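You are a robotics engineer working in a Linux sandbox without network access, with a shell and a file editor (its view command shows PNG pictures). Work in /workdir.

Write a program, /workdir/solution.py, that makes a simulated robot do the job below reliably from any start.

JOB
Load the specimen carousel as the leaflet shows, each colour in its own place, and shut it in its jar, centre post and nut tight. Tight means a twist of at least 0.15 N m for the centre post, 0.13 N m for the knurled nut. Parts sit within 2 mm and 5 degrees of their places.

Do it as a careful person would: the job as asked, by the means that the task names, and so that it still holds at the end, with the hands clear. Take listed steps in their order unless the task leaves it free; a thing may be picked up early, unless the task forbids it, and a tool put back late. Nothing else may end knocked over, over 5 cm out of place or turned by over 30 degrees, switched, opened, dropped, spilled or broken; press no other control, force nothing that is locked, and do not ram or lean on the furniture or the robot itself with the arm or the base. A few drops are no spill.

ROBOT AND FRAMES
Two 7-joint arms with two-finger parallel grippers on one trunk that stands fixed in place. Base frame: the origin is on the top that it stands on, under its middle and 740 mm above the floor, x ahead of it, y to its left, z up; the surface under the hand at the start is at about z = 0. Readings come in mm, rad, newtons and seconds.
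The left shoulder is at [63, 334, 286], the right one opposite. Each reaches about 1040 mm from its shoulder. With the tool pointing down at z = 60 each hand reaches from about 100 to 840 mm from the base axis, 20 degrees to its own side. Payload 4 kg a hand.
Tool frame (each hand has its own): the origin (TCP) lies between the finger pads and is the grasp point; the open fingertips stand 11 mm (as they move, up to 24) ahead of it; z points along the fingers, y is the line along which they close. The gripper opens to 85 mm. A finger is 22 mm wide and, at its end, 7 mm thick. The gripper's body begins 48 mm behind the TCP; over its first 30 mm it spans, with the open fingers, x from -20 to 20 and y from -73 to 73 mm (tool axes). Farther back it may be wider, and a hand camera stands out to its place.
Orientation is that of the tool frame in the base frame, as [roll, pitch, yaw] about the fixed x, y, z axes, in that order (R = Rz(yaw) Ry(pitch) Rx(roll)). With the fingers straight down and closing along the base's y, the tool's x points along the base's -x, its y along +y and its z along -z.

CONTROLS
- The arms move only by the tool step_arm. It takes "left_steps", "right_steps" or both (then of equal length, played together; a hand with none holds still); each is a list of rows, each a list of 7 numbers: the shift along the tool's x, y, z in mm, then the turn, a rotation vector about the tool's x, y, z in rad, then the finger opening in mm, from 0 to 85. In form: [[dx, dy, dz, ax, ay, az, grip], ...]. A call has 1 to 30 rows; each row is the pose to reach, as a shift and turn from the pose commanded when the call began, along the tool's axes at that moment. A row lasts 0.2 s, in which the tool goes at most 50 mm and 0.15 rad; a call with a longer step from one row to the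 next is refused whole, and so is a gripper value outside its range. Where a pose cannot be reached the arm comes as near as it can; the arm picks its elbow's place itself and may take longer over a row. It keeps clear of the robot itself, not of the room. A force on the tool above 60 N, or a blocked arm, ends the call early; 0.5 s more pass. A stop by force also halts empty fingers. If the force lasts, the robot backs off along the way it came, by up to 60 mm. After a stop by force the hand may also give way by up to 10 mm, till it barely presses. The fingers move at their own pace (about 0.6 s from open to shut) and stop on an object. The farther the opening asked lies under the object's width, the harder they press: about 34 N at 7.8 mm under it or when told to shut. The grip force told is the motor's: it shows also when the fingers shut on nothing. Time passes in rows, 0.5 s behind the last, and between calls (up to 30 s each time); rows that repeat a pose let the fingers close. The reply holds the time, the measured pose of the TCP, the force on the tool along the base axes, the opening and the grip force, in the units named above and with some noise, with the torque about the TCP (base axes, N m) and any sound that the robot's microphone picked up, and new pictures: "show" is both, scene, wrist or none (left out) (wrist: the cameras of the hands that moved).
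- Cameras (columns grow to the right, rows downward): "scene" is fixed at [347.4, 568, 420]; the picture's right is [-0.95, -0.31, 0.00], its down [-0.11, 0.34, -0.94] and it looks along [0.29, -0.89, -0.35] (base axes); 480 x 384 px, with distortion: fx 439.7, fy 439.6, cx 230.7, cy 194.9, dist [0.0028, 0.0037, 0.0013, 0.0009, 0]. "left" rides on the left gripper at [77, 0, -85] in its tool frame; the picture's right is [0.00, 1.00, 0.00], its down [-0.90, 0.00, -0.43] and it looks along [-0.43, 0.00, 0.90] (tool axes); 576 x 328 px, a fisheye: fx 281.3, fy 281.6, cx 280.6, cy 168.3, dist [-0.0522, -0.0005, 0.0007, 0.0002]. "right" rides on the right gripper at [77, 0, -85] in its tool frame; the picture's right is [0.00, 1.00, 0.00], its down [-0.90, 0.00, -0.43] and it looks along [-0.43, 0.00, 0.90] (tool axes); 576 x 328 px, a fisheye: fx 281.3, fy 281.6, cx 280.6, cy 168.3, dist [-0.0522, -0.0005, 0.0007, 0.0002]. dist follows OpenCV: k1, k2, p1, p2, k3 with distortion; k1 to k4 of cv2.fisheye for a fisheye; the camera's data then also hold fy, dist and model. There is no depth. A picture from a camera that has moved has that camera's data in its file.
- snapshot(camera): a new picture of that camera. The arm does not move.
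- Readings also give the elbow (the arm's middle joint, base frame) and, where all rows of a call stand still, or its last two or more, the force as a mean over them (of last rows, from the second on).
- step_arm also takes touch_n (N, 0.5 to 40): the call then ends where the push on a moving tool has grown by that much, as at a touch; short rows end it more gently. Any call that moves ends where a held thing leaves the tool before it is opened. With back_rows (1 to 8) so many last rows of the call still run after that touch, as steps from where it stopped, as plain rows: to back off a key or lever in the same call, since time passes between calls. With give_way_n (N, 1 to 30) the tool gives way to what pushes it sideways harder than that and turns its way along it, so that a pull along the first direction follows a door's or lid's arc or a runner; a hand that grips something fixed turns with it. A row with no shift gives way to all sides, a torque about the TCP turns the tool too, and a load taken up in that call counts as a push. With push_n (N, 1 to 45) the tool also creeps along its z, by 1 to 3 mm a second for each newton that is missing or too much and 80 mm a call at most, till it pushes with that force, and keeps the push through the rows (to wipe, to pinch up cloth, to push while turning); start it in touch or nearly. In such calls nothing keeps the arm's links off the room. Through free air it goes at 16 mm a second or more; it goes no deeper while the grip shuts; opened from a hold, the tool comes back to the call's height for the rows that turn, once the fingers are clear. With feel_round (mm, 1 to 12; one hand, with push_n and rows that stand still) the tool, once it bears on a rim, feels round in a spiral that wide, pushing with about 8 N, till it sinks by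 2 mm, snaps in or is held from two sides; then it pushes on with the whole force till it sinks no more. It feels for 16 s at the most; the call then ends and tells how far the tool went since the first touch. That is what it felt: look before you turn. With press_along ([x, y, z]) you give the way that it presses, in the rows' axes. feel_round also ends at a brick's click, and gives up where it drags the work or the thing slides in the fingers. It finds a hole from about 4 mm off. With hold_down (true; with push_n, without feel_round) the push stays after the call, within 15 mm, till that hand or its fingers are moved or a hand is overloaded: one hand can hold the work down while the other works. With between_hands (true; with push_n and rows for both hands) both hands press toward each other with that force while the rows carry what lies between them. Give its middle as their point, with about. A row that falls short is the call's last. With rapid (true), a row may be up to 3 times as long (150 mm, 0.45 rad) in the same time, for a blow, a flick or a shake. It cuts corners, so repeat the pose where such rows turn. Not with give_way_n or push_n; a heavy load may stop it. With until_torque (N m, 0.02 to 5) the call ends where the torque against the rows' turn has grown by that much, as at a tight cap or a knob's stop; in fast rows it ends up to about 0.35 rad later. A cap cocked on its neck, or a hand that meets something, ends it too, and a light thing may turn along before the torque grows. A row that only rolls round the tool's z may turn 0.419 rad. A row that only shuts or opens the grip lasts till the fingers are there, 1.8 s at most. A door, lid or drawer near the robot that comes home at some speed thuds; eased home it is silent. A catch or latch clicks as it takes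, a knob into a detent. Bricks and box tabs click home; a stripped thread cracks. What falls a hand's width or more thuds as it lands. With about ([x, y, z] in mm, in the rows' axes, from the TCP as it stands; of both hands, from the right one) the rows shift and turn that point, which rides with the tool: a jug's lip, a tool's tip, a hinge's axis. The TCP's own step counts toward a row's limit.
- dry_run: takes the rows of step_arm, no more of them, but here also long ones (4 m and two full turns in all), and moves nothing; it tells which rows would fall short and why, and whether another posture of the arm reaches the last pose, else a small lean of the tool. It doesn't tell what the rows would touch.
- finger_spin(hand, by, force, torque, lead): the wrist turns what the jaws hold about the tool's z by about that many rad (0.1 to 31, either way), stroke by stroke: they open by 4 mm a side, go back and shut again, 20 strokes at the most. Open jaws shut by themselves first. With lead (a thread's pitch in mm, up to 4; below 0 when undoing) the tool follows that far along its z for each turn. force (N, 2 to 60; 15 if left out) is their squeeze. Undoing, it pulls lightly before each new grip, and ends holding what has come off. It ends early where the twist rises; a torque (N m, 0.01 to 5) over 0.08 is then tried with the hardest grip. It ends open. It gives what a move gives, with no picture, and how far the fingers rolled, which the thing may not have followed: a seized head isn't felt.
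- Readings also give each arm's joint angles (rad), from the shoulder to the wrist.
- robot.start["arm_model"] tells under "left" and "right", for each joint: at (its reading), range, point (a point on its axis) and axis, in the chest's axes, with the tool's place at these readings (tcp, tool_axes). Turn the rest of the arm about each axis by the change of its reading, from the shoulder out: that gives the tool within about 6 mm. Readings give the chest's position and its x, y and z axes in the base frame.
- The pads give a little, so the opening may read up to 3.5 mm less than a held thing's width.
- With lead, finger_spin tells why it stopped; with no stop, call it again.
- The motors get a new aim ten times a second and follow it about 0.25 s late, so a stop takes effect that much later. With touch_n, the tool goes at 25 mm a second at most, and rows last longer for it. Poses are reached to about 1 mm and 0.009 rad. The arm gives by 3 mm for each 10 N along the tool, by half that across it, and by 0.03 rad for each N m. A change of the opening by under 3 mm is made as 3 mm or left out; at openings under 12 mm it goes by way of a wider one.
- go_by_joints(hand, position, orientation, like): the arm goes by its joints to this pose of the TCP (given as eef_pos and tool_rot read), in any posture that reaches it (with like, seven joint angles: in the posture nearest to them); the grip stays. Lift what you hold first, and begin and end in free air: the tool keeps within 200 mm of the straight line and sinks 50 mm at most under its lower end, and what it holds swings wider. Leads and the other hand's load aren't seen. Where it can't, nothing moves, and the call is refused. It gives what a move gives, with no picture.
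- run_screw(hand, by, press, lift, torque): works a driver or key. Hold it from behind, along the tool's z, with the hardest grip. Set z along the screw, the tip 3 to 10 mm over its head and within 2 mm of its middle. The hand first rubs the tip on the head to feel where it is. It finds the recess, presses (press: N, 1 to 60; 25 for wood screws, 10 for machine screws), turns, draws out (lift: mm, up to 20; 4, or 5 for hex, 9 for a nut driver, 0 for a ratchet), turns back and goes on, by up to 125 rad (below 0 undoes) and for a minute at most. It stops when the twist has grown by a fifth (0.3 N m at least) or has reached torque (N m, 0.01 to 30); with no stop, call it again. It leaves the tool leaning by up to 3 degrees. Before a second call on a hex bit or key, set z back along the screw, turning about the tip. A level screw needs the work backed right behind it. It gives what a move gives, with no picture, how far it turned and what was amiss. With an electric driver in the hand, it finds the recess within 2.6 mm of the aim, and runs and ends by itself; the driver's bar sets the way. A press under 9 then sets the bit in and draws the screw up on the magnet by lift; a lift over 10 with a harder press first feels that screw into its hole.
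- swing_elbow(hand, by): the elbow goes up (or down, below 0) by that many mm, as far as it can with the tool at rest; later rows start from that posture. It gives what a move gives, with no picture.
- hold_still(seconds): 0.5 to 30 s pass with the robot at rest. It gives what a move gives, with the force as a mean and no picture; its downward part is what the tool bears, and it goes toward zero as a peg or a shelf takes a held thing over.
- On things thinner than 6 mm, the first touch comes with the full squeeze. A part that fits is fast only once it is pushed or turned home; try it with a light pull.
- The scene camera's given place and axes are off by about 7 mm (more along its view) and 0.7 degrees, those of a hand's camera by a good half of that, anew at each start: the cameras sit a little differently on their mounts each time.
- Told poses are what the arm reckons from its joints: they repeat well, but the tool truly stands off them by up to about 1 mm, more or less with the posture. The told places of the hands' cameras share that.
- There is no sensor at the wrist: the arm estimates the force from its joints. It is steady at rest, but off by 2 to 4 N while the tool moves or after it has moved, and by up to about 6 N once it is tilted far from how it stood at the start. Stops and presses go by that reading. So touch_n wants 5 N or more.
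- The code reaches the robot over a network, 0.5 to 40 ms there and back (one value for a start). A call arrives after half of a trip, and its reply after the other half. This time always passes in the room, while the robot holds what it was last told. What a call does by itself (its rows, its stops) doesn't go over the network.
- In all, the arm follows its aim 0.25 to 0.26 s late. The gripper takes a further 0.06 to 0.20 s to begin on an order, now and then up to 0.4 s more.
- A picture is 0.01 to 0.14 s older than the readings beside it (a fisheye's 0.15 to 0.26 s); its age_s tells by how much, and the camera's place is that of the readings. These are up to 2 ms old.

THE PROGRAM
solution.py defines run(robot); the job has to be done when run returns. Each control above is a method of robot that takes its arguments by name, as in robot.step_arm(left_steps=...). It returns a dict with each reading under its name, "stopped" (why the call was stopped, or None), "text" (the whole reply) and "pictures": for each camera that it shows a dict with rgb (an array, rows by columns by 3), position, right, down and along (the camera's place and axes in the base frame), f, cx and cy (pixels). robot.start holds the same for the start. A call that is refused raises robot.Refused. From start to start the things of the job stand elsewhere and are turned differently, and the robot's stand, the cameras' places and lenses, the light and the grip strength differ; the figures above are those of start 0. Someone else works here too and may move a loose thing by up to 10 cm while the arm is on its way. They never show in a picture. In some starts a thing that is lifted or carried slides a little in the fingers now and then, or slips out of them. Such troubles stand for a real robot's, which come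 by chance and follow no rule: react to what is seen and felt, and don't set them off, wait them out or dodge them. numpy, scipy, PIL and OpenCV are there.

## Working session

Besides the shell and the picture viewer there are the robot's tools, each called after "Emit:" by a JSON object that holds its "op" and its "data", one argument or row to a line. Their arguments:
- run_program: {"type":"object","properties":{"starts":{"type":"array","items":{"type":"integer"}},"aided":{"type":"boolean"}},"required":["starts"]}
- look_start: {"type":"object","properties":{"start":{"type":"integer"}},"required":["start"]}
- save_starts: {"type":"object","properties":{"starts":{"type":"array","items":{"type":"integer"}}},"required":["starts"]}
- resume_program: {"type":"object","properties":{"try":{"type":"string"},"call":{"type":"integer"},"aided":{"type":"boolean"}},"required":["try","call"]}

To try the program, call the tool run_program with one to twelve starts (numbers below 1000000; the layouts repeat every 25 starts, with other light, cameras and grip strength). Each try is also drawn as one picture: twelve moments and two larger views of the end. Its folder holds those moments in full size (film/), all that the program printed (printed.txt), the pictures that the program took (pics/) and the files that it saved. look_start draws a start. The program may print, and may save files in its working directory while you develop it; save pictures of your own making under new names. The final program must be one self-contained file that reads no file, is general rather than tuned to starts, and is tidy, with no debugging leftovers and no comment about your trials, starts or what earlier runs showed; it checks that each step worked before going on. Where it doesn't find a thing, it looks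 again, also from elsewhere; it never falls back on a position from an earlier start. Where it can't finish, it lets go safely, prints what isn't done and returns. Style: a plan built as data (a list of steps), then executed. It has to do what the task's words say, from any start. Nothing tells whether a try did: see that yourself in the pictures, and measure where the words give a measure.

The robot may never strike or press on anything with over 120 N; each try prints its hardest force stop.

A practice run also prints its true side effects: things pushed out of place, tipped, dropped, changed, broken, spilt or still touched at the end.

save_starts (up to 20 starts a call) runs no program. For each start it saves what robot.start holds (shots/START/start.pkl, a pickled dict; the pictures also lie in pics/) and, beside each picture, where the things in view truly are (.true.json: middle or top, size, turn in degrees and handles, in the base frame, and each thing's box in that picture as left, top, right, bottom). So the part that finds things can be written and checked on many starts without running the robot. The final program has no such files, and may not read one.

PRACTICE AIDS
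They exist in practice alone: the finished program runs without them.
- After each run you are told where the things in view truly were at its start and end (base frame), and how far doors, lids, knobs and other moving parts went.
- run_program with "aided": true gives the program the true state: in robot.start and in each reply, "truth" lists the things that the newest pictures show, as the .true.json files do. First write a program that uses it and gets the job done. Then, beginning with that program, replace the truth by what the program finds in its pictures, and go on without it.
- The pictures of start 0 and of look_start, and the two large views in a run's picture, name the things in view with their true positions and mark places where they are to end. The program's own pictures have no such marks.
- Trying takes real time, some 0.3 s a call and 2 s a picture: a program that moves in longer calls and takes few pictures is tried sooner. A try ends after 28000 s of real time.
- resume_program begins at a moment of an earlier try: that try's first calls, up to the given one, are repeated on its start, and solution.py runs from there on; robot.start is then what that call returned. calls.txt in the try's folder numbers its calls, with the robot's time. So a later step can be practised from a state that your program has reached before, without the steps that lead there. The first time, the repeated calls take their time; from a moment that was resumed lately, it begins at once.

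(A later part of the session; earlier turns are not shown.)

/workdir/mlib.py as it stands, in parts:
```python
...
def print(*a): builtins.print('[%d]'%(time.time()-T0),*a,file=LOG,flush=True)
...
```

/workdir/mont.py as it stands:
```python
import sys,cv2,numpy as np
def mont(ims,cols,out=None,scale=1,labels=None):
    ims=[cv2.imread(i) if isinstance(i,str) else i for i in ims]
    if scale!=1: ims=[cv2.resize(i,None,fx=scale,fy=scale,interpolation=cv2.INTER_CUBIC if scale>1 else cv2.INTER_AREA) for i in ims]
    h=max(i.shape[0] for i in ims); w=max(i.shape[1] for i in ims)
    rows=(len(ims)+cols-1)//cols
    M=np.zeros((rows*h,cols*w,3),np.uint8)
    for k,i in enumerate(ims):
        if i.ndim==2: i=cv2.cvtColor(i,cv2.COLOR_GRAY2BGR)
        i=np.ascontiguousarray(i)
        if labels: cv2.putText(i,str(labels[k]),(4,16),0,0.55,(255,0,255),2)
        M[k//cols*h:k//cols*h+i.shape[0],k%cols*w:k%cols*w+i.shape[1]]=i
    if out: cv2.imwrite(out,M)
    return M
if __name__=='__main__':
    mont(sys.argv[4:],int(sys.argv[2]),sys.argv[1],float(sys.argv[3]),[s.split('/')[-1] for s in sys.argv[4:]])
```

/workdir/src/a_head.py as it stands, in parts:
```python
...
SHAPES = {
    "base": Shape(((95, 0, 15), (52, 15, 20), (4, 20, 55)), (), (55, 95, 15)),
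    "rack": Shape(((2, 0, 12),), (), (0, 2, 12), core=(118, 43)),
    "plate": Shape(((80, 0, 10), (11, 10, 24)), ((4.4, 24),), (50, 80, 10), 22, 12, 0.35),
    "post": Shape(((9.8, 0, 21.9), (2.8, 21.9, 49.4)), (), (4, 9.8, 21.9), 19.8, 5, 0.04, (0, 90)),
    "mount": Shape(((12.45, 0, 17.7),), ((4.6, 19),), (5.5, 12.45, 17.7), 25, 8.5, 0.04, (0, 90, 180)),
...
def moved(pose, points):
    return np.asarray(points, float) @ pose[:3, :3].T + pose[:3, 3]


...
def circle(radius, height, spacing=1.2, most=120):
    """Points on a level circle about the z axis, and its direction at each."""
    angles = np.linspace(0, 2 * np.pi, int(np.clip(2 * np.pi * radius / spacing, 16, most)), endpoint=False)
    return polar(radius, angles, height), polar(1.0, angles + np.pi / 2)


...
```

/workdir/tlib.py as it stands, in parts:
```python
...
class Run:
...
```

```bash
cd /workdir; cat src/e_bench.py src/f_grasp.py src/i_plan.py
```

```text
# ---------------------------------------------------------------- what stands on the bench

LEAFLET_SIDE = -290     # to the right of this y, the leaflet stands somewhere beyond the parts


@dataclass(eq=False)
class Part:
    name: str
    kind: str
    paint: str
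    seat: np.ndarray = None         # where it belongs, in the frame of the carousel's base
    seated: bool = False
    pose: np.ndarray = None         # None while it isn't known
    last_seen: np.ndarray = None
    misses: list = field(default_factory=list)      # where the fingers failed to get it: (stance, spot)

    @property
    def shape(self):
        return SHAPES[self.kind]

    @property
    def racked(self):
        return self.kind == "stub" and self.pose is not None and is_upright(self.pose) and self.pose[2, 3] == RACK_TOP

    def lose(self):
        if self.pose is not None:
            self.last_seen = self.pose[:3, 3]
        self.pose = None


def gap_to(shape, pose, points):
    """The least distance from the points to a part; below 0 if one lies inside it."""
    local = moved(np.linalg.inv(pose), points)
    radial, height = shape.radial(local), local[:, 2]
    gaps = []
    for radius, bottom, top in shape.drums:
        beside, beyond = radial - radius, np.maximum(bottom - height, height - top)
        gaps.append(np.where((beside > 0) & (beyond > 0), np.hypot(beside, beyond), np.maximum(beside, beyond)).min())
    return min(gaps)


class Bench:
    """What is known of the things on the bench. The base's x axis points at its key pin."""

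    def __init__(self, parts):
        self.parts = parts
        self.base, self.rack = Part("base", "base", "black"), Part("rack", "rack", "black")
        self.ground = None      # the hull round the places at which things stood: the top is flat within it

    def things(self, *without):
        return [(part.shape, part.pose) for part in (self.base, self.rack, *self.parts)
                if part.pose is not None and part not in without]

    def of_kind(self, kind):
        return [part for part in self.parts if part.kind == kind]

    def place_of(self, part):
        return self.base.pose @ part.seat

    def put_base(self, pose):
        self.base.pose = pose
        for part in self.parts:
            if part.seated:
                part.pose = self.place_of(part)

    def note_ground(self):
        prints = [moved(pose, circle(shape.drums[0][0], 0, 20)[0])[:, :2] for shape, pose in self.things() if is_upright(pose)]
        known = [self.ground.points[self.ground.vertices]] if self.ground else []
        self.ground = ConvexHull(np.concatenate(prints + known))

    def outside(self, points):
        return (points[:, :2] @ self.ground.equations[:, :2].T + self.ground.equations[:, 2]).max(1)

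    def trespass(self, points):
        """How far the points stray toward the leaflet, which leans away from the parts."""
        points = points[points[:, 1] < LEAFLET_SIDE]
        return (self.outside(points) - 50 - 0.4 * points[:, 2]).max(initial=0) if self.ground else 0

    def gaps(self, points, *without):
        """The distances from the points to those things that are near them."""
        low, high = points.min(0) - 30, points.max(0) + 30
        return np.array([30] + [gap_to(shape, pose, points) for shape, pose in self.things(*without)
                                if np.all(pose[:3, 3] + max(shape.radius, shape.top) > low)
                                and np.all(pose[:3, 3] - shape.radius < high)])

    def level_at(self, points, margin, *without):
        """For each point, the height of the highest face within margin of its plumb line."""
        levels = np.zeros(len(points))
        for shape, pose in self.things(*without):
            radial = shape.radial(moved(np.linalg.inv(pose), points))
            for radius, _, top in shape.drums if is_upright(pose) else ():
                levels = np.maximum(levels, (radial < radius + margin) * (pose[2, 3] + top))
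        return levels

    def may_rest(self, part, spots, standing):
        """Those of the spots that lie on a free face. A stub stands only in a hole."""
        levels = self.level_at(np.reshape(spots, (-1, 3)), 4, part)
        lowest = RACK_TOP if standing and part.kind == "stub" else 0
        return [spot for spot, level in zip(spots, levels) if abs(max(level, lowest) - spot[2]) < 0.1]

    def likely_spots(self, part, views, centres, span, standing):
        """Where a part of this kind may be, within span of one of the centres and on its level; the likeliest first."""
        finder = standing_candidates if standing else fallen_candidates
        ranked = [entry for centre in centres for entry in finder(views, part.shape, centre, span)]
        return self.may_rest(part, [spot for _, spot in best_first(ranked)], standing)[:200 if standing else 12]

    def spot(self, parts, views, centre, span):
        """Look in the pictures for these parts, all of one kind and upright on the level of centre."""
        for part in parts:
            part.lose()
        spots = self.likely_spots(parts[0], views, [centre], span, True)
        found = [(merit, paint, pose) for paint in {part.paint for part in parts}
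                 for merit, pose in standing_sightings(views, parts[0].shape, paint, spots)]
        for merit, paint, pose in best_first(found):
            part = next((part for part in parts if part.paint == paint and part.pose is None), None)
            if part and merit > (0.5 if part.kind == "stub" else 0.65) and self.may_rest(part, [pose[:3, 3]], True):
                part.pose = pose
                log("spot", part.name, "%.2f" % merit, pose[:3, 3].round())  # dev

    def spot_all(self, views, centre):
        for kind in ("plate", "lid", "mount", "collar", "nut", "post"):
            self.spot(self.of_kind(kind), views, np.r_[centre[:2], 0], 450)
        stubs = self.of_kind("stub")
        self.spot(stubs, views, np.r_[centre[:2], RACK_TOP], 450)
        places = [stub.pose[:3, 3] for stub in stubs if stub.racked]
        if places:
            self.spot(stubs, views, np.median(places, axis=0), 135)

    def put_rack(self):
        """Tell from the stubs in it where the rack stands."""
        places = np.float32([part.pose[:2, 3] for part in self.parts if part.racked]).reshape(-1, 2)
        middle, sides, degrees = cv2.minAreaRect(places)
        log("rack", middle, sides, degrees)  # dev
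        if np.abs(np.sort(sides)[::-1] - RACK_HOLES).max() > 10:
            raise Trouble("the stubs that were found don't stand as the rack's holes do")
        self.rack.pose = pose_of([*middle, 0], turn(np.radians(degrees + 90 * (sides[1] > sides[0])) * UP))

    def follow_rack(self, views):
        """Find the stubs that are left in the rack anew, and move the rack with them."""
        stubs = [part for part in self.parts if part.racked]
        self.spot(stubs, views, self.rack.pose[:3, 3] + RACK_TOP * UP, 220)
        pairs = np.array([(stub.last_seen, stub.pose[:3, 3]) for stub in stubs if stub.racked])
        if len(pairs):
            before, after = pairs.mean(0)
            angle = np.angle(np.vdot(*((pairs - pairs.mean(0)) @ (1, 1j, 0)).T))
            self.rack.pose = pose_of(after, turn(angle * UP)) @ pose_of(-before) @ self.rack.pose

    def sightings(self, part, views, centre, span):
        """The poses, standing or fallen, in which the part seems to show within span of centre; the best first."""
        levels = {pose[2, 3] + top for shape, pose in self.things() for radius, _, top in shape.drums if radius > 50}
        centres = [np.r_[centre[:2], level] for level in levels | {0, RACK_TOP}]
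        spots = [self.place_of(part)[:3, 3], *self.likely_spots(part, views, centres, span, True)]
        found = standing_sightings(views, part.shape, part.paint, spots)
        if any(part.shape.rests):
            spots = self.may_rest(part, centres, False) + self.likely_spots(part, views, centres, span, False)
            found += [sighting for spot in spots if self.trespass(spot[None]) < 40
                      for sighting in fallen_sightings(views, part.shape, part.paint, spot)]
        return best_first(found)

    def bare_spots(self, part, margin):
        """Spots on the bare top that have room for the part and this margin round it."""
        radius = part.shape.radius
        spots = np.concatenate([grid(450, 30) + self.base.pose[:3, 3], [part.pose[:3, 3]]]) * (1, 1, 0)
        return list(spots[(self.outside(spots) < 10 - radius) & (self.level_at(spots, radius + margin, part) == 0)])


# ---------------------------------------------------------------- ways to hold a part
#
# A "hold" is a part's pose in the tool frame. A part that has fallen over, or that lies too far off to be
# taken from straight above, is taken with the fingers tilted, put down at another tilt and taken again.

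TILTS = np.radians(np.arange(-30, 61, 3))
SWINGS = np.radians(np.arange(-120, 121, 10))       # headings, counted from the arm's bearing
PAD = 11                                            # half the width of a finger
REGRIP = 20                                         # the cost of putting a part down and taking it again


def is_ready(shape, hold):
    """Whether a part that is held so can be put into its seat."""
    return -hold[2, 2] > np.cos(shape.slant)


def releases(shape, hold):
    """The ways to put a held part down: the cost of what is left to do, its lean, the tilt, the height of its middle."""
    middle, sines, cosines = moved(hold, shape.middle * UP), np.sin(TILTS), np.cos(TILTS)
    leans = np.arccos(np.clip(sines * hold[0, 2] - cosines * hold[2, 2], -1, 1))
    over_fingers = sines * middle[0] + PAD * np.abs(sines) + cosines * (tip_lead(shape.width) - middle[2]) + 1
    for index, rest in enumerate(np.radians(shape.rests)):
        height = clearance(shape, pose_of(UP, turn([0, rest, 0])))
        misses, falls = np.abs(leans - rest), np.maximum(over_fingers - height, 0)
        costs = np.where((misses < 0.17) & (falls < 5), REGRIP * (index + 1) + 10 * misses + falls + np.abs(TILTS), np.inf)
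        best = costs.argmin()
        yield costs[best], rest, TILTS[best], height + falls[best]


def work_left(shape, hold):
    return 0 if is_ready(shape, hold) else min(releases(shape, hold))[0]


def standing_grasps(shape, pose, bearing):
    """Groups of stances that hold a standing part alike, each with a cost and the part's width between the fingers."""
    for tilt in TILTS:
        crossing = np.clip(23 * tilt, -9, 9)        # tilted pads hold the part near their lower corner
        spot = pose[:3, 3] + (shape.tips + (PAD - abs(crossing)) * abs(np.sin(tilt))) * UP
        point = (-crossing, 0, tip_lead(shape.width))
        yield [stance_with(point, spot, bearing + swing, tilt) for swing in SWINGS], 8 * abs(tilt) + 2 * (tilt != 0), shape.width


def fallen_grasps(shape, pose, bearing):
    """The same for a fallen part. Where its diameter can't be got at, it may be taken askew from straight above."""
    middle, room = moved(pose, shape.middle * UP), clearance(shape, pose) - 1.5
    lengthwise = [[bearing + wrapped(heading_of(pose) + side - bearing)] for side in (0, np.pi)]
    for headings, tilt, aside in product([bearing + SWINGS] if pose[2, 2] < -0.98 else lengthwise, TILTS[::2], range(-8, 9, 2)):
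        deepest = shape.middle - 0.8 if abs(lean_of(pose, headings[0]) - tilt) < shape.slant else 6
        depth = min((room - PAD * abs(np.sin(tilt)) - aside * np.sin(tilt)) / np.cos(tilt), deepest)
        if depth > 0:
            point = (aside, 0, tip_lead(shape.width) - depth)
            cost = 2 * abs(tilt) + 0.1 * abs(aside) + 4 / (1 + depth)
            yield [stance_with(point, middle, heading, tilt) for heading in headings], cost, shape.width
    for heading, aside in product(bearing + SWINGS, (-4, 0, 4)):
        across = polar(1, heading + np.pi / 2)
        extents = (moved(pose, part_points(shape)) - middle) @ across
        spot, width = middle + (extents.max() + extents.min()) / 2 * across, np.ptp(extents)
        yield [stance_with((aside, 0, tip_lead(width) - min(room, 6)), spot, heading, 0)], 8 + 0.1 * abs(aside), width


# ---------------------------------------------------------------- the plan

# The leaflet's places, in degrees from the key pin, anticlockwise as seen from above, in its order.
MOUNTS = {"black": 60, "red": 300, "green": 180}
STUBS = {"yellow": 36, "black": 72, "orange": 108, "blue": 144, "white": 180,
         "red": 216, "teal": 252, "pink": 288, "green": 324, "purple": 0}
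ATTEMPTS = 8


@dataclass
class Step:
    title: str
    action: callable
    arguments: tuple = ()


def seat_at(height, radius=0, degrees=0):
    return pose_of(polar(radius, np.radians(degrees), height))


def make_plan():
    def fitting(name, kind, paint, seat):
        return Step(f"put the {name} in its place", Job.fit, (Part(name, kind, paint, seat),))

    def screwing(name, kind, paint, seat, thread):
        return Step(f"screw the {name} tight", Job.screw_on, (Part(name, kind, paint, seat), thread))

    return [
        Step("move the left hand aside", Job.park_idle_hand),
        Step("find the parts", Job.survey),
        fitting("plate", "plate", "white", seat_at(PLATE_SEAT)),
        screwing("centre post", "post", "brass", seat_at(44), Thread(pitch=1.25, length=4.8, tight=0.15)),
        *(fitting(f"{paint} mount", "mount", paint, seat_at(24, 34, degrees)) for paint, degrees in MOUNTS.items()),
        *(fitting(f"{paint} mount's collar", "collar", "copper", seat_at(34, 34, degrees)) for paint, degrees in MOUNTS.items()),
        *(fitting(f"{paint} stub", "stub", paint, seat_at(PLATE_TOP, 66, degrees)) for paint, degrees in STUBS.items()),
        fitting("lid", "lid", "white", seat_at(16)),
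        screwing("knurled nut", "nut", "black", seat_at(82), Thread(pitch=1.0, length=7.1, tight=0.13)),
    ]


def carry_out(job, step):
    """Try the step till it works; tell whether it did."""
    for attempt in range(ATTEMPTS):
        log("=== STEP", step.title)  # dev
        try:
            if attempt:
                job.recover(afresh=attempt % 3 == 0)
            step.action(job, *step.arguments)
            return True
        except (Trouble, DeadEnd, job.robot.Refused) as trouble:
            print(f"{step.title}: {trouble}")
            log("TROUBLE", trouble)  # dev
            if isinstance(trouble, DeadEnd):
                break
    return False


def run(robot):
    robot = DEV.begin(robot)  # dev
    plan = make_plan()
    job = Job(robot, [step.arguments[0] for step in plan if step.arguments])
    plan = DEV.choose(job, plan)  # dev
    while plan and carry_out(job, plan[0]):
        plan.pop(0)
    carry_out(job, Step("take the hand away", Job.withdraw))
    print("Not done: " + "; ".join(step.title for step in plan) if plan else "The carousel is loaded and shut in its jar.")
    DEV.end()  # dev
```

```bash
cd /workdir; cat src/g_hand.py
```

```text
# ---------------------------------------------------------------- looking, taking and putting down

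LOOK_GAP = 45           # the hand looks at a part from this far off before it takes it
CAMERA_TILT = 0.445     # with this tilt the camera looks straight down
BERTH = 12              # by this much the hand passes over things
LOOKOUTS = [np.array([x, y]) for x in (400, 580, 760, 940) for y in (-600, -360, -120, 120)]


def lookouts(near):
    """The place itself, and then places ever farther off."""
    return [near[:2], *sorted(LOOKOUTS, key=lambda place: np.linalg.norm(place - near[:2]))]


class Hand:
    """The working arm with its camera, and the part that it holds."""

    def __init__(self, robot, bench):
        self.arm, self.bench = Arm(robot, "right"), bench
        self.camera = Camera(robot.start["pictures"]["right"], self.arm.pose)
        self.held, self.hold, self.held_width = None, None, 0

    # -------- moving

    def points_at(self, stance, openings):
        load = [moved(self.hold, part_points(self.held.shape))] if self.held else []
        return moved(tool_pose(stance), np.concatenate([hand_points(round(opening)) for opening in openings] + load))

    def clear_height(self, stance, openings):
        """The least height of the stance at which the hand, with what it holds, passes over the things there."""
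        points = self.points_at(stance, openings)
        return stance[2] + BERTH + (self.bench.level_at(points, BERTH, self.held) - points[:, 2]).max()

    def crowding(self, stance, opening, part, *further):
        """How hard the things round the part hem the hand in at the stance and above it; infinite if it can't go there."""
        stances = [stance, raised(stance, LOOK_GAP), raised(stance, 15), *further]
        if not all(self.arm.reaches(stance) for stance in stances):
            return np.inf
        points = np.concatenate([moved(tool_pose(stance), hand_points(round(opening))) for stance in stances])
        gaps, trespass = self.bench.gaps(points, part, self.held), self.bench.trespass(points)
        if min(gaps.min(), points[:, 2].min()) < 0.3 or trespass > 40:
            return np.inf
        return ((np.maximum(7 - gaps, 0) ** 2).sum() + trespass) / 10

    def route(self, goal, openings):
        """Corners that lead to over the goal. A held part goes no higher than it has to, so that it can't fall far."""
        start = self.arm.stance
        line = [self.arm.within_reach(stance) for stance in [start, *between(start, goal, 20)]]
        heights = np.array([self.clear_height(stance, openings) for stance in line])
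        heights[0], heights[-1] = max(heights[0], start[2] + (20 if self.held else 0)), max(heights[-1], goal[2])
        if self.held:
            ramp = 10 * np.arange(len(line))
            heights = np.maximum.accumulate(np.maximum.accumulate((heights - ramp)[::-1])[::-1] + ramp)
            return [raised(stance, height - stance[2]) for stance, height in zip(line, heights)]
        return [raised(end, max(heights.max(), 85) - end[2]) for end in (start, goal)]

    def travel(self, *ending, grip=None):
        """Go over the things on the way and through the last corners; return the view from there."""
        grip = None if self.held else grip
        corners = [*self.route(ending[0], {self.arm.width, grip or self.arm.width}), *ending]
        return self.go(along(self.arm.stance, corners, 25 if self.held else 40), grip)

    def go(self, stances, grip=None):
        """Go through the stances and return the view from the last."""
        stances = [self.arm.within_reach(stance) for stance in stances]
        arrived = self.arm.play(stances + stances[-1:], grip, show="wrist")
        self.check_grip()
        self.arm.true_up()
        if not arrived or np.linalg.norm(self.arm.pose[:3, 3] - stances[-1][:3]) > 15:
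            raise Trouble(f"the arm didn't get where it was sent ({self.arm.stopped})")
        return View(self.camera, self.arm.reply["pictures"]["right"]["rgb"], self.arm.pose, self.arm.width)

    # -------- looking

    def lookout(self, spot):
        """The stance at which the camera looks straight down from that spot, or from as near to it as is safe."""
        stance = self.arm.within_reach(stance_with(self.camera.mount[:3, 3], spot, 0, CAMERA_TILT))
        while self.bench.trespass(self.points_at(stance, [OPEN])) > 0:
            stance = self.arm.within_reach(displaced(stance, (0, 10, 0)))
        return raised(stance, max(self.clear_height(stance, [SHUT, OPEN]) - stance[2], 0))

    def look_at(self, place, height):
        """Two views, side by side, from this height over the place."""
        first = self.travel(self.lookout(np.array([place[0], place[1] - height / 4, height])), grip=15)
        return [first, self.travel(self.lookout(first.eye[:3, 3] + (0, height / 2, 0)))]

    def search(self, part):
        """Look for a part, first where it was seen last, and look closely at whatever seems to be it."""
        bench, near = self.bench, self.bench.base.pose[:3, 3] if part.last_seen is None else part.last_seen
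        for height, least, examined in ((250, 0.55, [spot for _, spot in part.misses[1:]]), (210, 0.45, [])):
            for place in lookouts(near):
                for merit, pose in bench.sightings(part, self.look_at(place, height), place, 200)[:6]:
                    spot = spot_under(part.shape, pose)
                    log("seems", part.name, "%.2f" % merit, spot, "%.2f" % pose[2, 2])  # dev
                    if merit > 0.25 and all(np.linalg.norm((spot - other)[:2]) > 15 for other in examined):
                        examined.append(spot)
                        found = bench.sightings(part, self.look_at(spot, spot[2] + part.shape.top + 165), spot, 30)
                        log("close", [("%.2f" % q, spot_under(part.shape, p).round(), "%.2f" % p[2, 2]) for q, p in found[:4]])  # dev
                        if found and found[0][0] > least:
                            part.pose = found[0][1]
                            return bench.note_ground()
        raise DeadEnd(f"the {part.name} is nowhere to be seen")

    def measure(self, part, view):
        """Measure a part that rests close by; tell whether it is there."""
        pose, share = fit_resting([view], part.shape, part.pose, 6, 0.2)
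        if part.kind == "plate":
            pose[:3, :3] = turn(key_hole_bearing([view], pose[:3, 3])[0] * UP)
            pose, share = settle(lambda at, reach: plate_traces([view], at, reach), pose, (2, 2, 0, 0, 0, 0.05), (2, 1.5))
        match = coat_match([view], part.shape, part.paint, pose)
        log("measure", part.name, "shift", pose[:3, 3] - part.pose[:3, 3], "share %.2f paint %.2f" % (share, match))  # dev
        if share > 0.42 and match > 0.3:
            part.pose = pose
        return part.pose is pose

    def doubt(self, part):
        """Stop relying on where the part was; if that was in the rack, the rack may have been moved."""
        if part.racked:
            self.bench.follow_rack(self.look_at(self.bench.rack.pose[:3, 3], 300))
        else:
            part.lose()

    # -------- taking

    def drawbacks(self, part, stance):
        """What speaks against a grasp: that it has failed, or that the plate's key hole can't be seen and turned home."""
        cost = REGRIP * sum(np.abs(stance - miss)[3:].max() < 0.25 for miss, _ in part.misses)
        if part.kind == "plate":
            from_key, base = stance[3] - yaw_of(part.pose), self.bench.base.pose
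            swing = wrapped(yaw_of(base) + from_key - self.arm.bearing(base[:3, 3]))
            cost += 1.5 * (1 - np.cos(from_key)) + (0.3 * abs(swing) if abs(swing) < 2.1 else np.inf)
        return cost

    def best_grasp(self, part, limit=np.inf):
        """The stance at which the part is best taken, its width there and the opening; None if there is none."""
        bearing, options = self.arm.bearing(part.pose[:3, 3]), []
        for stances, cost, width in (standing_grasps if is_upright(part.pose) else fallen_grasps)(part.shape, part.pose, bearing):
            cost += work_left(part.shape, np.linalg.inv(tool_pose(stances[0])) @ part.pose)
            options += [(cost + 0.5 * abs(stance[3] - bearing) + self.drawbacks(part, stance) + price, (stance, width, width + spare))
                        for stance in stances for spare, price in ((12, 0), (6, 1))]

        def crowding(choice):
            grasp, _, opening = choice
            return self.crowding(grasp, opening, part, *(backed_off(grasp, gap) for gap in (15, 30, LOOK_GAP)))

        return cheapest(options, crowding, limit)

    def take(self, part):
        """Look at the part from close by and grip it. If it doesn't show there, it is sought; if found there again, taken."""
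        doubted = None
        for _ in range(6):
            if part.pose is None:
                self.search(part)
            expected, choice = part.pose, self.best_grasp(part)
            if choice is None:
                part.lose()
                raise Trouble(f"there is no room to take the {part.name}")
            grasp, width, opening = choice
            log("grasp", part.name, grasp, "width %.1f opening %.1f" % (width, opening))  # dev
            view = self.travel(backed_off(grasp, LOOK_GAP), grip=opening)
            if self.measure(part, view) or (doubted is not None and distance(doubted, expected) < 3):
                motion = part.pose @ np.linalg.inv(expected)
                if distance(part.pose, expected) < 4 and abs(yaw_of(motion)) < 0.25:
                    return self.grip(part, self.arm.stance_of(motion @ tool_pose(grasp)), width)
            else:
                self.doubt(part)
            doubted = expected
        raise Trouble(f"the {part.name} doesn't stay where it is seen")

    def grip(self, part, grasp, width):
        opening = self.arm.grip
        self.arm.move(backed_off(grasp, LOOK_GAP - 10), grasp, stride=5, touch_n=8)
        arrived = np.linalg.norm(self.arm.pose[:3, 3] - grasp[:3]) < 3
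        if arrived:
            self.arm.jaws(SHUT)
        if not (arrived and (width - 3.5 if is_upright(part.pose) else 4) < self.arm.width < width + 2):
            part.misses.append((grasp, spot_under(part.shape, part.pose)))
            self.arm.jaws(opening)
            self.doubt(part)
            raise Trouble(f"the fingers didn't get hold of the {part.name}")
        self.held, self.hold, self.held_width = part, np.linalg.inv(self.arm.pose) @ part.pose, self.arm.width
        self.hold[1, 3] = (np.linalg.inv(tool_pose(grasp)) @ part.pose)[1, 3]

    def check_grip(self):
        part = self.held
        if part and (self.arm.width < self.held_width / 2 or "left the tool" in (self.arm.stopped or "")):
            part.pose, self.held = self.arm.pose @ self.hold, None
            part.lose()
            raise Trouble(f"the {part.name} slipped out of the fingers")

    def check_hold(self, view):
        """Measure how the held part sits in the fingers, and whether it has slid; tell whether it shows there."""
        shape, axes, expected = self.held.shape, view.tool[:3, :3], view.tool @ self.hold
        tracer = shape_tracer([view], shape)
        guess = best_shift([view], shape, expected, grid(3, 0.5, axes[:, 0], 0.2 * axes[:, 1]))[0]
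        pose, share = settle(tracer, guess, (2, 0.5, 0, 0, 0, 0), (1.5, 1.25), axes)
        guess = best_shift([view], shape, expected, grid(6, 0.5, axes[:, 0], axes[:, 2]))[0]
        slid, slid_share = settle(tracer, guess, (2, 0.5, 2, 0, 0.1, 0), (3, 1.5, 1.25), axes)
        log("hold", self.held.name, self.hold[:3, 3], "shift", (pose - expected)[:3, 3] @ axes, "%.2f" % share, "free", (slid - expected)[:3, 3] @ axes,  # dev
            np.degrees(Rotation.from_matrix(slid[:3, :3] @ expected[:3, :3].T).as_rotvec() @ axes), "%.2f" % slid_share)  # dev
        if slid_share > share + 0.15:
            pose, share = slid, slid_share
        if self.held.kind == "plate":
            pose = settle(lambda at, reach: plate_traces([view], at, reach), pose, (0, 0, 0, 0, 0, 0.06), (6, 3, 1.5))[0]
            log("yaw in hand %.1f" % np.degrees(yaw_of(pose @ np.linalg.inv(expected))))  # dev
        if share > 0.35:
            self.hold = np.linalg.inv(view.tool) @ pose
        return share > 0.35

    # -------- putting down

    def placing(self, pose, heading):
        """The stance at which the held part is upright at the pose. The plate's key decides the heading."""
        tilt = np.arctan2(self.hold[0, 2], -self.hold[2, 2])
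        if self.held.kind == "plate":
            bearing = self.arm.bearing(pose[:3, 3])
            heading = bearing + wrapped(yaw_of(pose) - yaw_of(tool_pose([0, 0, 0, bearing, tilt]) @ self.hold))
        return stance_with(self.hold[:3, 3], pose[:3, 3], heading, tilt)

    def release_crowding(self, stance):
        return self.crowding(stance, self.held_width + 8.5, self.held, raised(stance, 30))

    def best_heading(self, pose):
        """The heading at which the held part is best put at the pose; None if there is no room."""
        return cheapest([(0.5 * abs(swing), self.arm.bearing(pose[:3, 3]) + swing) for swing in SWINGS],
                        lambda heading: self.release_crowding(self.placing(pose, heading)))

    def lower(self, goal, entry):
        """Bring the held part down till it touches, slowly from entry mm above goal on; tell how far above goal it is."""
        aimed = displaced(goal, (self.arm.aim - self.arm.pose)[:3, 3] * (1, 1, 0))
        corners = slack_taken_up(raised(aimed, entry + 2))
        self.arm.play(along(self.arm.stance, corners, 5) + between(corners[-1], raised(aimed, -6), 2.5), touch_n=9)
        self.check_grip()
        log("lower", self.held.name, self.arm.pose[:3, 3] - goal[:3], "comp", aimed[:2] - goal[:2])  # dev
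        return self.arm.pose[2, 3] - goal[2]

    def insert(self, goal, entry, highest):
        """Lower the held part to goal and, if it stops short, feel for the way in; tell whether it went in."""
        if self.lower(goal, entry) > 2.5:
            self.arm.feel_round(10)
            self.check_grip()
            log("felt", self.arm.pose[:3, 3] - goal[:3])  # dev
        return -3 < self.arm.pose[2, 3] - goal[2] < highest

    def let_go(self):
        """Open the fingers a little and rise; return the view from there."""
        self.held = None
        self.arm.jaws(self.held_width + 8.5)
        return self.go(between(self.arm.stance, raised(self.arm.stance, LOOK_GAP), 15))

    def best_release(self):
        """The stance at which the held part is best put down to be taken again, and the lean at which it then rests."""
        part, here = self.held, self.arm.pose[:3, 3]
        middle, options = moved(self.hold, part.shape.middle * UP), []
        ways = [way for way in releases(part.shape, self.hold) if way[0] < np.inf]
        for spot in self.bench.bare_spots(part, 18) or self.bench.bare_spots(part, 3):
            bearing = self.arm.bearing(spot)
            too_far = not self.arm.reaches(np.r_[spot + (part.shape.top + 2 * LOOK_GAP) * UP, bearing, 0])
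            cost = np.linalg.norm(spot - here) / 50 + REGRIP * too_far
            options += [(cost + price + 0.5 * abs(swing), (spot, bearing + swing, price, *way))
                        for price, *way in ways for swing in SWINGS[::2]]

        def stance_for(choice):
            spot, heading, _, _, tilt, height = choice
            return stance_with(middle, spot + height * UP, heading, tilt)

        def hindrance(choice):
            spot, _, price, rest, _, _ = choice
            cost = self.release_crowding(stance_for(choice))
            if rest and cost < np.inf:
                trial = resting(part.shape, spot, rest, heading_of(tool_pose(stance_for(choice)) @ self.hold))
                cost += 4 * (self.best_grasp(replace(part, pose=trial, misses=[]), price - 2) is None)
            return cost

        choice = cheapest(options, hindrance)
        if choice is None:
            raise Trouble(f"there is no room to put the {part.name} down")
        return stance_for(choice), choice[3]

    def set_aside(self):
        """Put the held part down on the bare top."""
        part, (stance, rest) = self.held, self.best_release()
        log("aside", part.name, stance, "rest %.2f" % rest)  # dev
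        self.travel(raised(stance, 22))
        self.lower(stance, 4)
        pose = self.arm.pose @ self.hold
        part.pose, part.misses = pose_of(moved(pose, part.shape.middle * UP) * (1, 1, 0), turn(yaw_of(pose) * UP)), []
        if rest:
            part.lose()
        self.let_go()
```

```bash
cd /workdir; cat src/h_job.py; cat choose_012.py; cat t12.py; cat tlib.py
```

```text
# ---------------------------------------------------------------- the steps of the job

PARKING = (250, 380, 330)
ELBOW_UP = (0.4, 0.0, 0.0, 1.8, 0.0, 0.9, -0.4)
SURVEY = np.array([(440, -170, 450), (520, -40, 300), (660, -360, 380), (880, -400, 320)])

# how far above its seat, or above the start of its thread, a part may first touch
ENTRY = {"plate": 35, "post": 7, "mount": 7, "collar": 9, "stub": 8, "lid": 30, "nut": 5}


@dataclass(frozen=True)
class Thread:
    pitch: float
    length: float       # from where it catches down to the seat
    tight: float        # the twist that the job asks for, in N m


class Job:
    def __init__(self, robot, parts):
        self.robot, self.bench = robot, Bench(parts)
        self.hand = Hand(robot, self.bench)
        self.arm = self.hand.arm

    @property
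    def plate_is_on(self):
        return self.bench.of_kind("plate")[0].seated

    # -------- getting ready

    def park_idle_hand(self):
        idle = Arm(self.robot, "left")
        if not idle.move(np.r_[PARKING, idle.stance[3:]]):
            raise Trouble("the left hand didn't get out of the way")

    def survey(self):
        """Find the base, calibrate the camera on it, and find every part."""
        hand, bench, middle = self.hand, self.bench, SURVEY.mean(0)
        self.arm.move(raised(self.arm.stance, 400 - self.arm.stance[2]))
        self.arm.go_by_joints(hand.lookout(SURVEY[0]), ELBOW_UP)
        views = [hand.go(between(self.arm.stance, hand.lookout(spot), 40), OPEN) for spot in SURVEY]
        centre, clarity = find_seal(views, middle, 350)
        log("seal", centre, clarity)  # dev
        if clarity < 0.3:
            centre = self.search_base(middle)
        hand.camera.grey = bench_colour(views, centre)
        close = [hand.travel(np.r_[centre[:2], 100, heading, 0], grip=OPEN) for heading in (-1.4, 0, 1.4)]
        views = [View(hand.camera, view.rgb, view.tool, view.opening) for view in views]
        centre, share = calibrate(views + close, centre)
        log("calibrated", centre, share, hand.camera.mount[:3, 3], hand.camera.grey)  # dev
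        if share < 0.5:
            raise Trouble("the base's red ring doesn't show clearly")
        bench.put_base(pose_of(centre, turn(key_pin_bearing(close, centre)[0] * UP)))
        bench.spot_all(views, middle)
        bench.note_ground()
        for part in bench.parts:
            if part.pose is None:
                hand.search(part)
        bench.put_rack()

    # -------- keeping track of the carousel

    def search_base(self, near):
        for place, height in zip([near[:2], *lookouts(near)], chain([280], repeat(450))):
            view = self.hand.travel(self.hand.lookout(np.r_[place, height]), grip=OPEN)
            centre, clarity = find_seal([view], view.eye[:3, 3], 250)
            if clarity > 0.3:
                return centre
        raise Trouble("the base is nowhere to be seen")

    def measure_carousel(self, view):
        """Measure where the base stands, with the plate if that is on it; tell whether it is there."""
        hand, bench = self.hand, self.bench
        occluders = [(part.shape, part.pose) for part in bench.parts if part.seated and part.kind != "lid"]
        if hand.held and hand.held.kind != "lid":
            occluders.append((hand.held.shape, view.tool @ hand.hold))
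        on_plate = [(shape, pose) for shape, pose in occluders if shape is not SHAPES["plate"]]

        def tracer(pose, reach):
            rim = plate_traces([view], pose, reach, on_plate, PLATE_SEAT) if self.plate_is_on else []
            return seal_traces([view], pose, reach, occluders) + rim

        expected = pose_of(bench.base.pose[:3, 3] * (1, 1, 0), bench.base.pose[:3, :3])
        pose, share = settle(tracer, expected, (3, 3, 0.5, 0, 0, 0.008 * self.plate_is_on), (6, 3, 1.5))
        log("carousel", pose[:3, 3], "%.1f" % np.degrees(yaw_of(pose)), "shift", (pose - bench.base.pose)[:3, 3], "share %.2f" % share)  # dev
        if share > 0.5:
            bench.put_base(pose)
        return share > 0.5

    def find_carousel_again(self):
        hand, bench = self.hand, self.bench
        if hand.held and hand.held.kind in ("plate", "lid"):
            hand.set_aside()
        centre = self.search_base(bench.base.pose[:3, 3])
        bench.put_base(pose_of(centre, bench.base.pose[:3, :3]))
        views = hand.look_at(centre, 260)
        centre = settle(lambda pose, reach: seal_traces(views, pose, reach), bench.base.pose, (3, 3, 0, 0, 0, 0), (4, 2))[0][:3, 3]
        bearing = key_hole_bearing(views, centre + PLATE_SEAT * UP) if self.plate_is_on else key_pin_bearing(views, centre)
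        bench.put_base(pose_of(centre, turn(bearing[0] * UP)))
        bench.note_ground()
        if not self.measure_carousel(views[-1]):
            raise Trouble("the carousel can't be made out")

    # -------- loading it

    def aim(self, part, heading):
        """Hold the part over its seat and look; return the stance at which it would sit there, or None if it can't."""
        hand, bench = self.hand, self.bench
        hover = raised(hand.placing(bench.place_of(part), heading), ENTRY[part.kind] + (20 if part.kind in ("post", "nut") else 16))
        if part.kind == "plate":
            hover = displaced(hover, polar(-20, hover[3]))      # so that the red ring shows beside it
        view = hand.travel(*slack_taken_up(hover))
        if not (hand.check_hold(view) and is_ready(part.shape, hand.hold)):
            return hand.set_aside()
        if not self.measure_carousel(view):
            return self.find_carousel_again()
        place = bench.place_of(part)
        hole = hole_near(view, place[:3, 3]) if part.kind == "stub" else None
        log("hole", None if hole is None else hole - place[:3, 3])  # dev
        return hand.placing(place if hole is None else pose_of(hole), heading)

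    def bring(self, part):
        """Get the part over its seat, held straight; return the stance at which it would sit there."""
        hand = self.hand
        for _ in range(8):
            if hand.held is None:
                hand.take(part)
            heading = hand.best_heading(self.bench.place_of(part)) if is_ready(part.shape, hand.hold) else None
            goal = hand.set_aside() if heading is None else self.aim(part, heading)
            if goal is not None:
                return goal
        raise Trouble(f"the {part.name} couldn't be brought over its place")

    def sits(self, part):
        return part.pose is not None and is_upright(part.pose) and distance(part.pose, self.bench.place_of(part)) < 2.5

    def fit(self, part):
        """Put the part into its seat on the carousel, and see that it stays there."""
        hand, bench = self.hand, self.bench
        if part.pose is None:
            hand.search(part)
        if hand.held or not self.sits(part):
            if not hand.insert(self.bring(part), ENTRY[part.kind], 4.5):
                raise Trouble(f"the {part.name} didn't go in")
            part.pose = bench.place_of(part)
            view = hand.let_go()
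            part.pose, share = fit_resting([view], part.shape, part.pose, 4)
            log("left", part.name, (part.pose - bench.place_of(part))[:3, 3], "share %.2f" % share)  # dev
            if share < 0.35 or not self.sits(part):
                part.lose()
                raise Trouble(f"the {part.name} doesn't show in its place")
        part.seated, part.pose = True, bench.place_of(part)

    def tighten(self, thread):
        """Spin what is between the fingers till it resists; tell whether it ran down its thread and is tight."""
        needed, rolled, force = 2 * np.pi * thread.length / thread.pitch, 0, 15
        for _ in range(6):
            rolled += self.arm.spin(18, force, 1.6 * thread.tight, thread.pitch)
            stop = self.arm.stopped or ""
            if "torque asked" in stop or number_after("at about", stop) > 1.15 * thread.tight:
                return rolled > 0.6 * needed
            if rolled > needed + 20:
                break
            force = 60 if stop else force
        return False

    def screw_on(self, part, thread):
        """Set the part on its thread and turn it till it is tight."""
        hand = self.hand
        if not hand.insert(raised(self.bring(part), thread.length), ENTRY[part.kind], 2.5):
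            raise Trouble(f"the {part.name} didn't go onto its thread")
        if not self.tighten(thread):
            self.unscrew(thread)
            raise Trouble(f"the {part.name} didn't run down its thread")
        DEV.twist_test(self)  # dev
        part.seated, part.pose = True, self.bench.place_of(part)
        hand.let_go()

    def unscrew(self, thread):
        for _ in range(4):
            self.arm.spin(-20, 30, 1.0, thread.pitch)
            if self.arm.width < self.hand.held_width + 2:
                return self.arm.jaws(SHUT)
        raise DeadEnd(f"the {self.hand.held.name} is stuck on its thread")

    # -------- after a mishap, and at the end

    def recover(self, afresh):
        """Get clear after a step went wrong; to begin afresh, put the part down and measure the carousel anew."""
        self.arm.move(self.arm.within_reach(raised(self.arm.stance, 30)), stride=15)
        self.hand.check_grip()
        if afresh and self.hand.held:
            self.hand.set_aside()
            self.find_carousel_again()

    def withdraw(self):
        hand = self.hand
        if hand.held and self.arm.width > hand.held_width + 2:
            hand.let_go()
        elif hand.held:
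            hand.set_aside()
        hand.go(between(self.arm.stance, raised(self.arm.stance, 120), 40))
        self.arm.jaws(OPEN)
VARIANT = 0
def truth_of(job):
    return [(t["name"], t["centre"], t.get("turn", t.get("yaw")), t.get("tilt")) for t in job.arm.reply.get("truth", {}).get("right", job.arm.reply.get("truth", [])) ] if False else job.arm.reply.get("truth")
def drop_test(job, part, seat):
    hand, arm = job.hand, job.arm; rng = np.random.default_rng(DEV.n + 1000 * DEV.layout)
    try: hand.take(part)
    except Trouble as t:
        log("skip", part.name, t); job.recover(); return
    goal = raised(hand.release_stance((job.bench.base.pose @ seat)[:3, 3], arm.stance[3]), ENTRY[part.kind] + 16)
    lift, *corners = hand.route(goal, arm.width)
    st = [arm.within_reach(x) for x in along(arm.stance, [lift], 20) + along(lift, [*corners, goal], 40)]
    k = int(rng.integers(2, min(9, len(st) - 1) if rng.random() < .7 else len(st) - 1)); st = st[:k + 3]; inv = np.linalg.inv(arm.aim); rows = []
    for i, x in enumerate(st):
        d = inv @ tool_pose(x); rows.append([*d[:3, 3].tolist(), *Rotation.from_matrix(d[:3, :3]).as_rotvec().tolist(), 0.0 if i < k else part.shape.width + 6.0])
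    arm.note(job.robot.step_arm(right_steps=rows), tool_pose(st[-1])); arm.grip = rows[-1][6]; arm.true_up()
    hand.held = None; at = st[k][:3]; part.pose = None
    log("DROP", part.name, "row", k, "at", st[k][:3])
    for dy in (-60, 60):
        hand.travel(hand.lookout(np.r_[at[0], at[1] + dy, 230]), grip=OPEN)
    DEV.meta[DEV.n]["drop"] = (part.name, at); DEV.meta[DEV.n]["truth"] = truth_of(job)
    DROPS.append((part, at))
DROPS = []
def look_all(job):
    hand, arm = job.hand, job.arm
    for x, y in ((600, -350), (550, -200), (500, -50), (750, -300)):
        hand.travel(hand.lookout(np.r_[x, y, 260]), grip=OPEN); DEV.meta[DEV.n]["truth"] = truth_of(job)
    for part, at in DROPS:
        for h, t in ((0.3, 0),):
            hand.travel(arm.within_reach(np.r_[at[:2], 110, h, t]), grip=part.shape.width + 12); DEV.meta[DEV.n]["truth"] = truth_of(job)
def sweep(job, spot, offsets):
    arm = job.arm; b = arm.bearing(spot)
    for off in offsets:
        log("SWEEP", spot, off)
        arm.move(np.r_[spot[:2], 140, b + off, 0], grip=30); arm.true_up()
        for t in (0, 0.96, -0.55, 0):
            st = np.r_[spot, b + off, t]
            arm.move(st); log("  tilt", t, "err", arm.pose[:3, 3] - st[:3], np.degrees(Rotation.from_matrix(arm.pose[:3, :3] @ tool_pose(st)[:3, :3].T).magnitude()).round(1), "elbow", arm.reply["right_elbow"]); arm.true_up()
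        arm.move(np.r_[spot[:2], 140, b + off, 0]); arm.true_up()
        if abs(arm.reply["right_joint angles"][4]) > 1.6 or arm.reply["right_joint angles"][5] < 0:
            arm.move(raised(arm.stance, 150)); arm.go_by_joints(np.r_[450, -200, 330, 0, 0], ELBOW_UP)
def choose(s, job, plan):
    global VARIANT
    of = lambda *kinds: [st for st in plan if not st.arguments or st.arguments[0].kind in kinds]
    drops = lambda *kinds: [Step("drop", drop_test, st.arguments[:2]) for st in plan if st.arguments and st.arguments[0].kind in kinds] + [Step("look", look_all)]
    if s.layout in (13, 14, 15): return of("plate") + drops("stub")
    if s.layout in (16, 17): return of("plate") + drops("mount", "collar", "nut", "post")
    if s.layout == 18: return of("plate") + [Step("sweep", lambda job: sweep(job, np.array([370., -140, 50]), (0.8, 1.3, -0.8, -1.3, 1.9, 0.4)))]
    if s.layout == 19: return of("plate") + [Step("sweep", lambda job: sweep(job, np.array([580., -190, 80]), (0, 0.3, -0.3, 0.6, -0.6, 1.0)))]
    VARIANT = "twist"
    return of("plate", "post")
from tlib import *
import sys,re
M={}
def log(*a):
    if a[0]=='spot': M[a[1]]=float(a[2])
for d in sorted(glob.glob('runs/01[012]_*'))[int(sys.argv[1])::2]:
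    R=Run(d.split('/')[-1]); txt=open(d+'/log.txt').read(); k=int(re.findall(r'#(\d+) ',txt[:txt.rindex('calibrated')])[-1]); P=[n for n in R.pics if n<=k][-7:]
    V=[R.view(n) for n in P[:4]]; m=R.meta[min(n for n in R.meta if n>k and R.meta[n]['parts']['lid'][2] is not None)]
    parts=[st.arguments[0] for st in make_plan() if st.arguments]; B=Bench(parts); B.base.pose=m['base']; M.clear(); t0=time.time(); B.spot_all(V,SURVEY.mean(0))
    try: B.put_rack(); r=''
    except Trouble: r='RACK'
    out=[]
    for p in parts:
        olds=[x[2] for n,x in m['parts'].items() if x[:2]==(p.kind,p.paint) and x[2] is not None]
        if p.pose is None: out.append('MISSING '+p.name)
        elif not olds or min(distance(p.pose,o) for o in olds)>3: out.append('DIFF %s %s'%(p.name,p.pose[:3,3].round()))
    low=sorted((v,n) for n,v in M.items())
    print(d[5:],r,out,'low stub',[x for x in low if 'stub' in x[1]][:2],'other',[x for x in low if 'stub' not in x[1]][:2],'%.0fs'%(time.time()-t0),flush=True)
import glob,json,pickle,sys,time,cv2,numpy as np
np.set_printoptions(precision=2,suppress=True,linewidth=200)
for f in sorted(glob.glob('/workdir/src/[a-y]_*.py')): exec(compile(open(f).read(),f,'exec'))
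from mont import mont
def log(*a): print(*a)
NOM=pose_of([77,0,-85],np.array([[0,1,0],[-0.9026,0,-0.4305],[-0.4305,0,0.9026]]).T)
def pic(png):
    j=json.load(open(png[:-4]+'.json')); j['rgb']=cv2.imread(png)[...,::-1].copy(); return j
def toolof(j):
    return pose_of(j['position'],Rotation.from_matrix(np.column_stack([j[n] for n in('right','down','along')])).as_matrix())@np.linalg.inv(NOM)
def loadrun(d,openings):
    J=[pic(f) for f in sorted(glob.glob(d+'/pics/*_right.png'))[1:]]
    cam=Camera(J[0],toolof(J[0])); return cam,[View(cam,j['rgb'],toolof(j),w) for j,w in zip(J,openings)]
def truth(s):
    T={}
    for c in ['scene','left','right']:
        for t in json.load(open(f'/workdir/shots/{s%25}/pics/000_{c}.true.json'))['things']: T[tuple(t['centre'])]=t
    return list(T.values())
def draw(view,items,scale=3,box=None,mask=False,gain=1):
    im=np.clip(view.image[...,::-1]*140*gain,0,255).astype(np.uint8)
    if mask: im[cv2.morphologyEx(view.clear,cv2.MORPH_GRADIENT,np.ones((2,2)))>0]=(0,255,0)
    P=[view.project(moved(p,outline_from(view,s,p)[0])) for s,p in items]
    if box is None: x0=y0=0
    else:
        c=P[0].mean(0) if box[0] is None else box[:2]; h=box[2]; x0,y0=int(c[0]-h),int(c[1]-h)
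        im=cv2.warpAffine(im,np.float32([[1,0,-x0],[0,1,-y0]]),(2*h,2*h))
    im=cv2.resize(im,None,fx=scale,fy=scale,interpolation=cv2.INTER_CUBIC)
    for p in P:
        for u,v in p: cv2.circle(im,(int((u-x0+.5)*scale),int((v-y0+.5)*scale)),1 if scale>4 else 0,(255,0,255) if scale<5 else (255,255,0),-1)
    return im
def dataset(s):
    cam,V=loadrun(f'runs/009_start{s}',[85]*3+[44]*3+[85]*6+[30])
    b,sc=find_seal(V[:2],(560,-350),200); cam.grey=bench_colour(V[:2],b)
    for v in V: v.__dict__.pop('image',None)
    m0=cam.mount; b,ok=calibrate(V[:2]+V[6:9],b)
    for v in V: v.__dict__.pop('clear',None)
    return cam,V,b,sc,ok,np.linalg.inv(m0)@cam.mount
class Run:
    def __init__(s,d):
        s.d=d if '/' in d else '/workdir/runs/'+d; s.meta=pickle.load(open(s.d+'/meta.pkl','rb')); s.j0=pic(s.d+'/pics/000_right.png')
        import re; s.pics=[int(n) for n in re.findall(r"#(\d+) [^\n]*'show'",open(s.d+'/log.txt').read())]
        F=sorted(glob.glob(s.d+'/pics/*_right.png'),key=lambda f:int(f.split('/')[-1].split('_')[0]))[1:]; s.file=dict(zip(s.pics,F)); s.pics=[n for n in s.pics if n in s.meta]
    def view(s,n):
        m=s.meta[n]; last=s.meta[max(s.meta)]; cam=Camera(s.j0,toolof(s.j0)); cam.mount,cam.grey=last['mount'],last['grey']
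        return View(cam,cv2.imread(s.file[n])[...,::-1].copy(),pose_of(m['pos'],Rotation.from_euler('xyz',m['rot']).as_matrix()),m['width'])
    def held(s,n):
        m=s.meta[n]; return (SHAPES[m['parts'][m['held']][0]],s.view(n).tool@m['hold']) if m['held'] else None
    def show(s,n,scale=1,box=None,over=True):
        h=s.held(n); im=draw(s.view(n),[h] if h and over else [],scale,box); cv2.putText(im,s.d[-3:]+' #%d'%n,(4,14),0,.5,(255,0,255),1); return im
def sheet(ims,cols,out='v/m1.png'):
    ims=ims+[0*ims[0]]*(-len(ims)%cols); cv2.imwrite('/workdir/'+out,np.vstack([np.hstack(ims[i:i+cols]) for i in range(0,len(ims),cols)]))
```

```bash
cd /workdir; cat > t13.py <<'E'
from tlib import *
import re
for d in sorted(glob.glob('runs/01[012]_*')):
    R=Run(d.split('/')[-1]); m=R.meta[min(n for n in R.meta if R.meta[n]['parts']['lid'][2] is not None)]
    P={n:x for n,x in m['parts'].items() if x[2] is not None}
    pts=[moved(x[2],circle(SHAPES[x[0]].drums[0][0],0,20)[0])[:,:2] for n,x in P.items() if x[1]!='black' or x[0]=='stub']+[moved(m['base'],circle(95,0,20)[0])[:,:2]]
    H=ConvexHull(np.concatenate(pts)); o=lambda p:(H.equations[:,:2]@p[:2]+H.equations[:,2]).max()
    print(d[5:],[(x[0],x[2][:2,3].round().tolist(),round(o(x[2][:3,3]))) for n,x in P.items() if x[1]=='black' and x[0]!='stub' or x[0]=='post'],'false',round(o(np.array([510,-573]))))
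E
python3 t13.py
```

```text
010_start213 [('post', [518.0, -234.0], -151), ('mount', [866.0, -503.0], -26), ('nut', [644.0, -199.0], -66)] false 84
010_start214 [('post', [682.0, -229.0], -57), ('mount', [901.0, -430.0], -23), ('nut', [663.0, -162.0], -20)] false 87
010_start215 [('post', [746.0, -334.0], -88), ('mount', [918.0, -399.0], 13), ('nut', [631.0, -200.0], -71)] false 96
010_start216 [('post', [690.0, -216.0], -55), ('mount', [873.0, -459.0], -41), ('nut', [719.0, -258.0], -65)] false 91
010_start217 [('post', [737.0, -321.0], -97), ('mount', [912.0, -422.0], -19), ('nut', [655.0, -177.0], -40)] false 91
010_start218 [('post', [727.0, -294.0], -66), ('mount', [862.0, -552.0], 61), ('nut', [679.0, -188.0], -31)] false 109
010_start219 [('post', [692.0, -226.0], -54), ('mount', [868.0, -483.0], -41), ('nut', [629.0, -190.0], -71)] false 92
010_start220 [('post', [742.0, -265.0], -63), ('mount', [892.0, -448.0], -39), ('nut', [653.0, -194.0], -74)] false 91
010_start221 [('post', [716.0, -329.0], -117), ('mount', [925.0, -392.0], 30), ('nut', [627.0, -192.0], -83)] false 91
010_start222 [('post', [750.0, -307.0], -72), ('mount', [782.0, -344.0], -75), ('nut', [684.0, -176.0], -28)] false 96
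010_start223 [('post', [656.0, -243.0], -97), ('mount', [885.0, -496.0], 10), ('nut', [709.0, -286.0], -92)] false 82
010_start224 [('post', [713.0, -225.0], -35), ('mount', [906.0, -402.0], 24), ('nut', [651.0, -240.0], -86)] false -14
011_start0 [('post', [714.0, -276.0], -88), ('mount', [875.0, -403.0], -47), ('nut', [664.0, -176.0], -48)] false 85
011_start220 [('post', [742.0, -264.0], -63), ('mount', [893.0, -448.0], -39), ('nut', [653.0, -194.0], -74)] false 91
011_start301 [('post', [690.0, -299.0], -120), ('mount', [882.0, -516.0], -5), ('nut', [746.0, -245.0], -42)] false 78
011_start302 [('post', [693.0, -294.0], -99), ('mount', [927.0, -390.0], 66), ('nut', [483.0, -194.0], -152)] false 92
011_start303 [('post', [695.0, -267.0], -62), ('mount', [865.0, -479.0], -30), ('nut', [637.0, -142.0], -13)] false -15
011_start304 [('post', [601.0, -244.0], -121), ('mount', [908.0, -410.0], -1), ('nut', [652.0, -153.0], -19)] false 82
011_start305 [('post', [734.0, -280.0], -105), ('mount', [934.0, -457.0], -63), ('nut', [695.0, -159.0], -35)] false 140
011_start306 [('post', [722.0, -346.0], -119), ('mount', [881.0, -457.0], -13), ('nut', [665.0, -236.0], -73)] false -61
011_start307 [('post', [682.0, -212.0], -58), ('mount', [858.0, -447.0], -72), ('nut', [708.0, -271.0], -81)] false 94
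011_start308 [('post', [577.0, -178.0], -96), ('mount', [856.0, -454.0], -41), ('nut', [614.0, -148.0], -49)] false -85
011_start309 [('post', [710.0, -208.0], -29), ('mount', [848.0, -391.0], -73), ('nut', [689.0, -264.0], -85)] false 104
011_start326 [('post', [690.0, -298.0], -120), ('mount', [882.0, -515.0], -5), ('nut', [746.0, -244.0], -42)] false 79
012_start13 [('post', [517.0, -233.0], -151), ('mount', [866.0, -502.0], -26), ('nut', [643.0, -198.0], -66)] false 86
012_start14 [('post', [683.0, -228.0], -57), ('mount', [903.0, -429.0], -23), ('nut', [664.0, -161.0], -20)] false 88
012_start15 [('post', [745.0, -333.0], -89), ('mount', [918.0, -398.0], 13), ('nut', [630.0, -198.0], -71)] false 97
012_start16 [('post', [691.0, -216.0], -55), ('mount', [873.0, -459.0], -41), ('nut', [719.0, -258.0], -65)] false 91
012_start17 [('post', [736.0, -322.0], -97), ('mount', [912.0, -423.0], -19), ('nut', [655.0, -178.0], -40)] false 90
012_start18 [('post', [727.0, -294.0], -66), ('mount', [862.0, -552.0], 61), ('nut', [678.0, -188.0], -31)] false 110
012_start19 [('post', [693.0, -226.0], -54), ('mount', [869.0, -482.0], -41), ('nut', [630.0, -190.0], -71)] false 92
012_start20 [('post', [742.0, -263.0], -63), ('mount', [894.0, -446.0], -39), ('nut', [652.0, -192.0], -74)] false 92
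```

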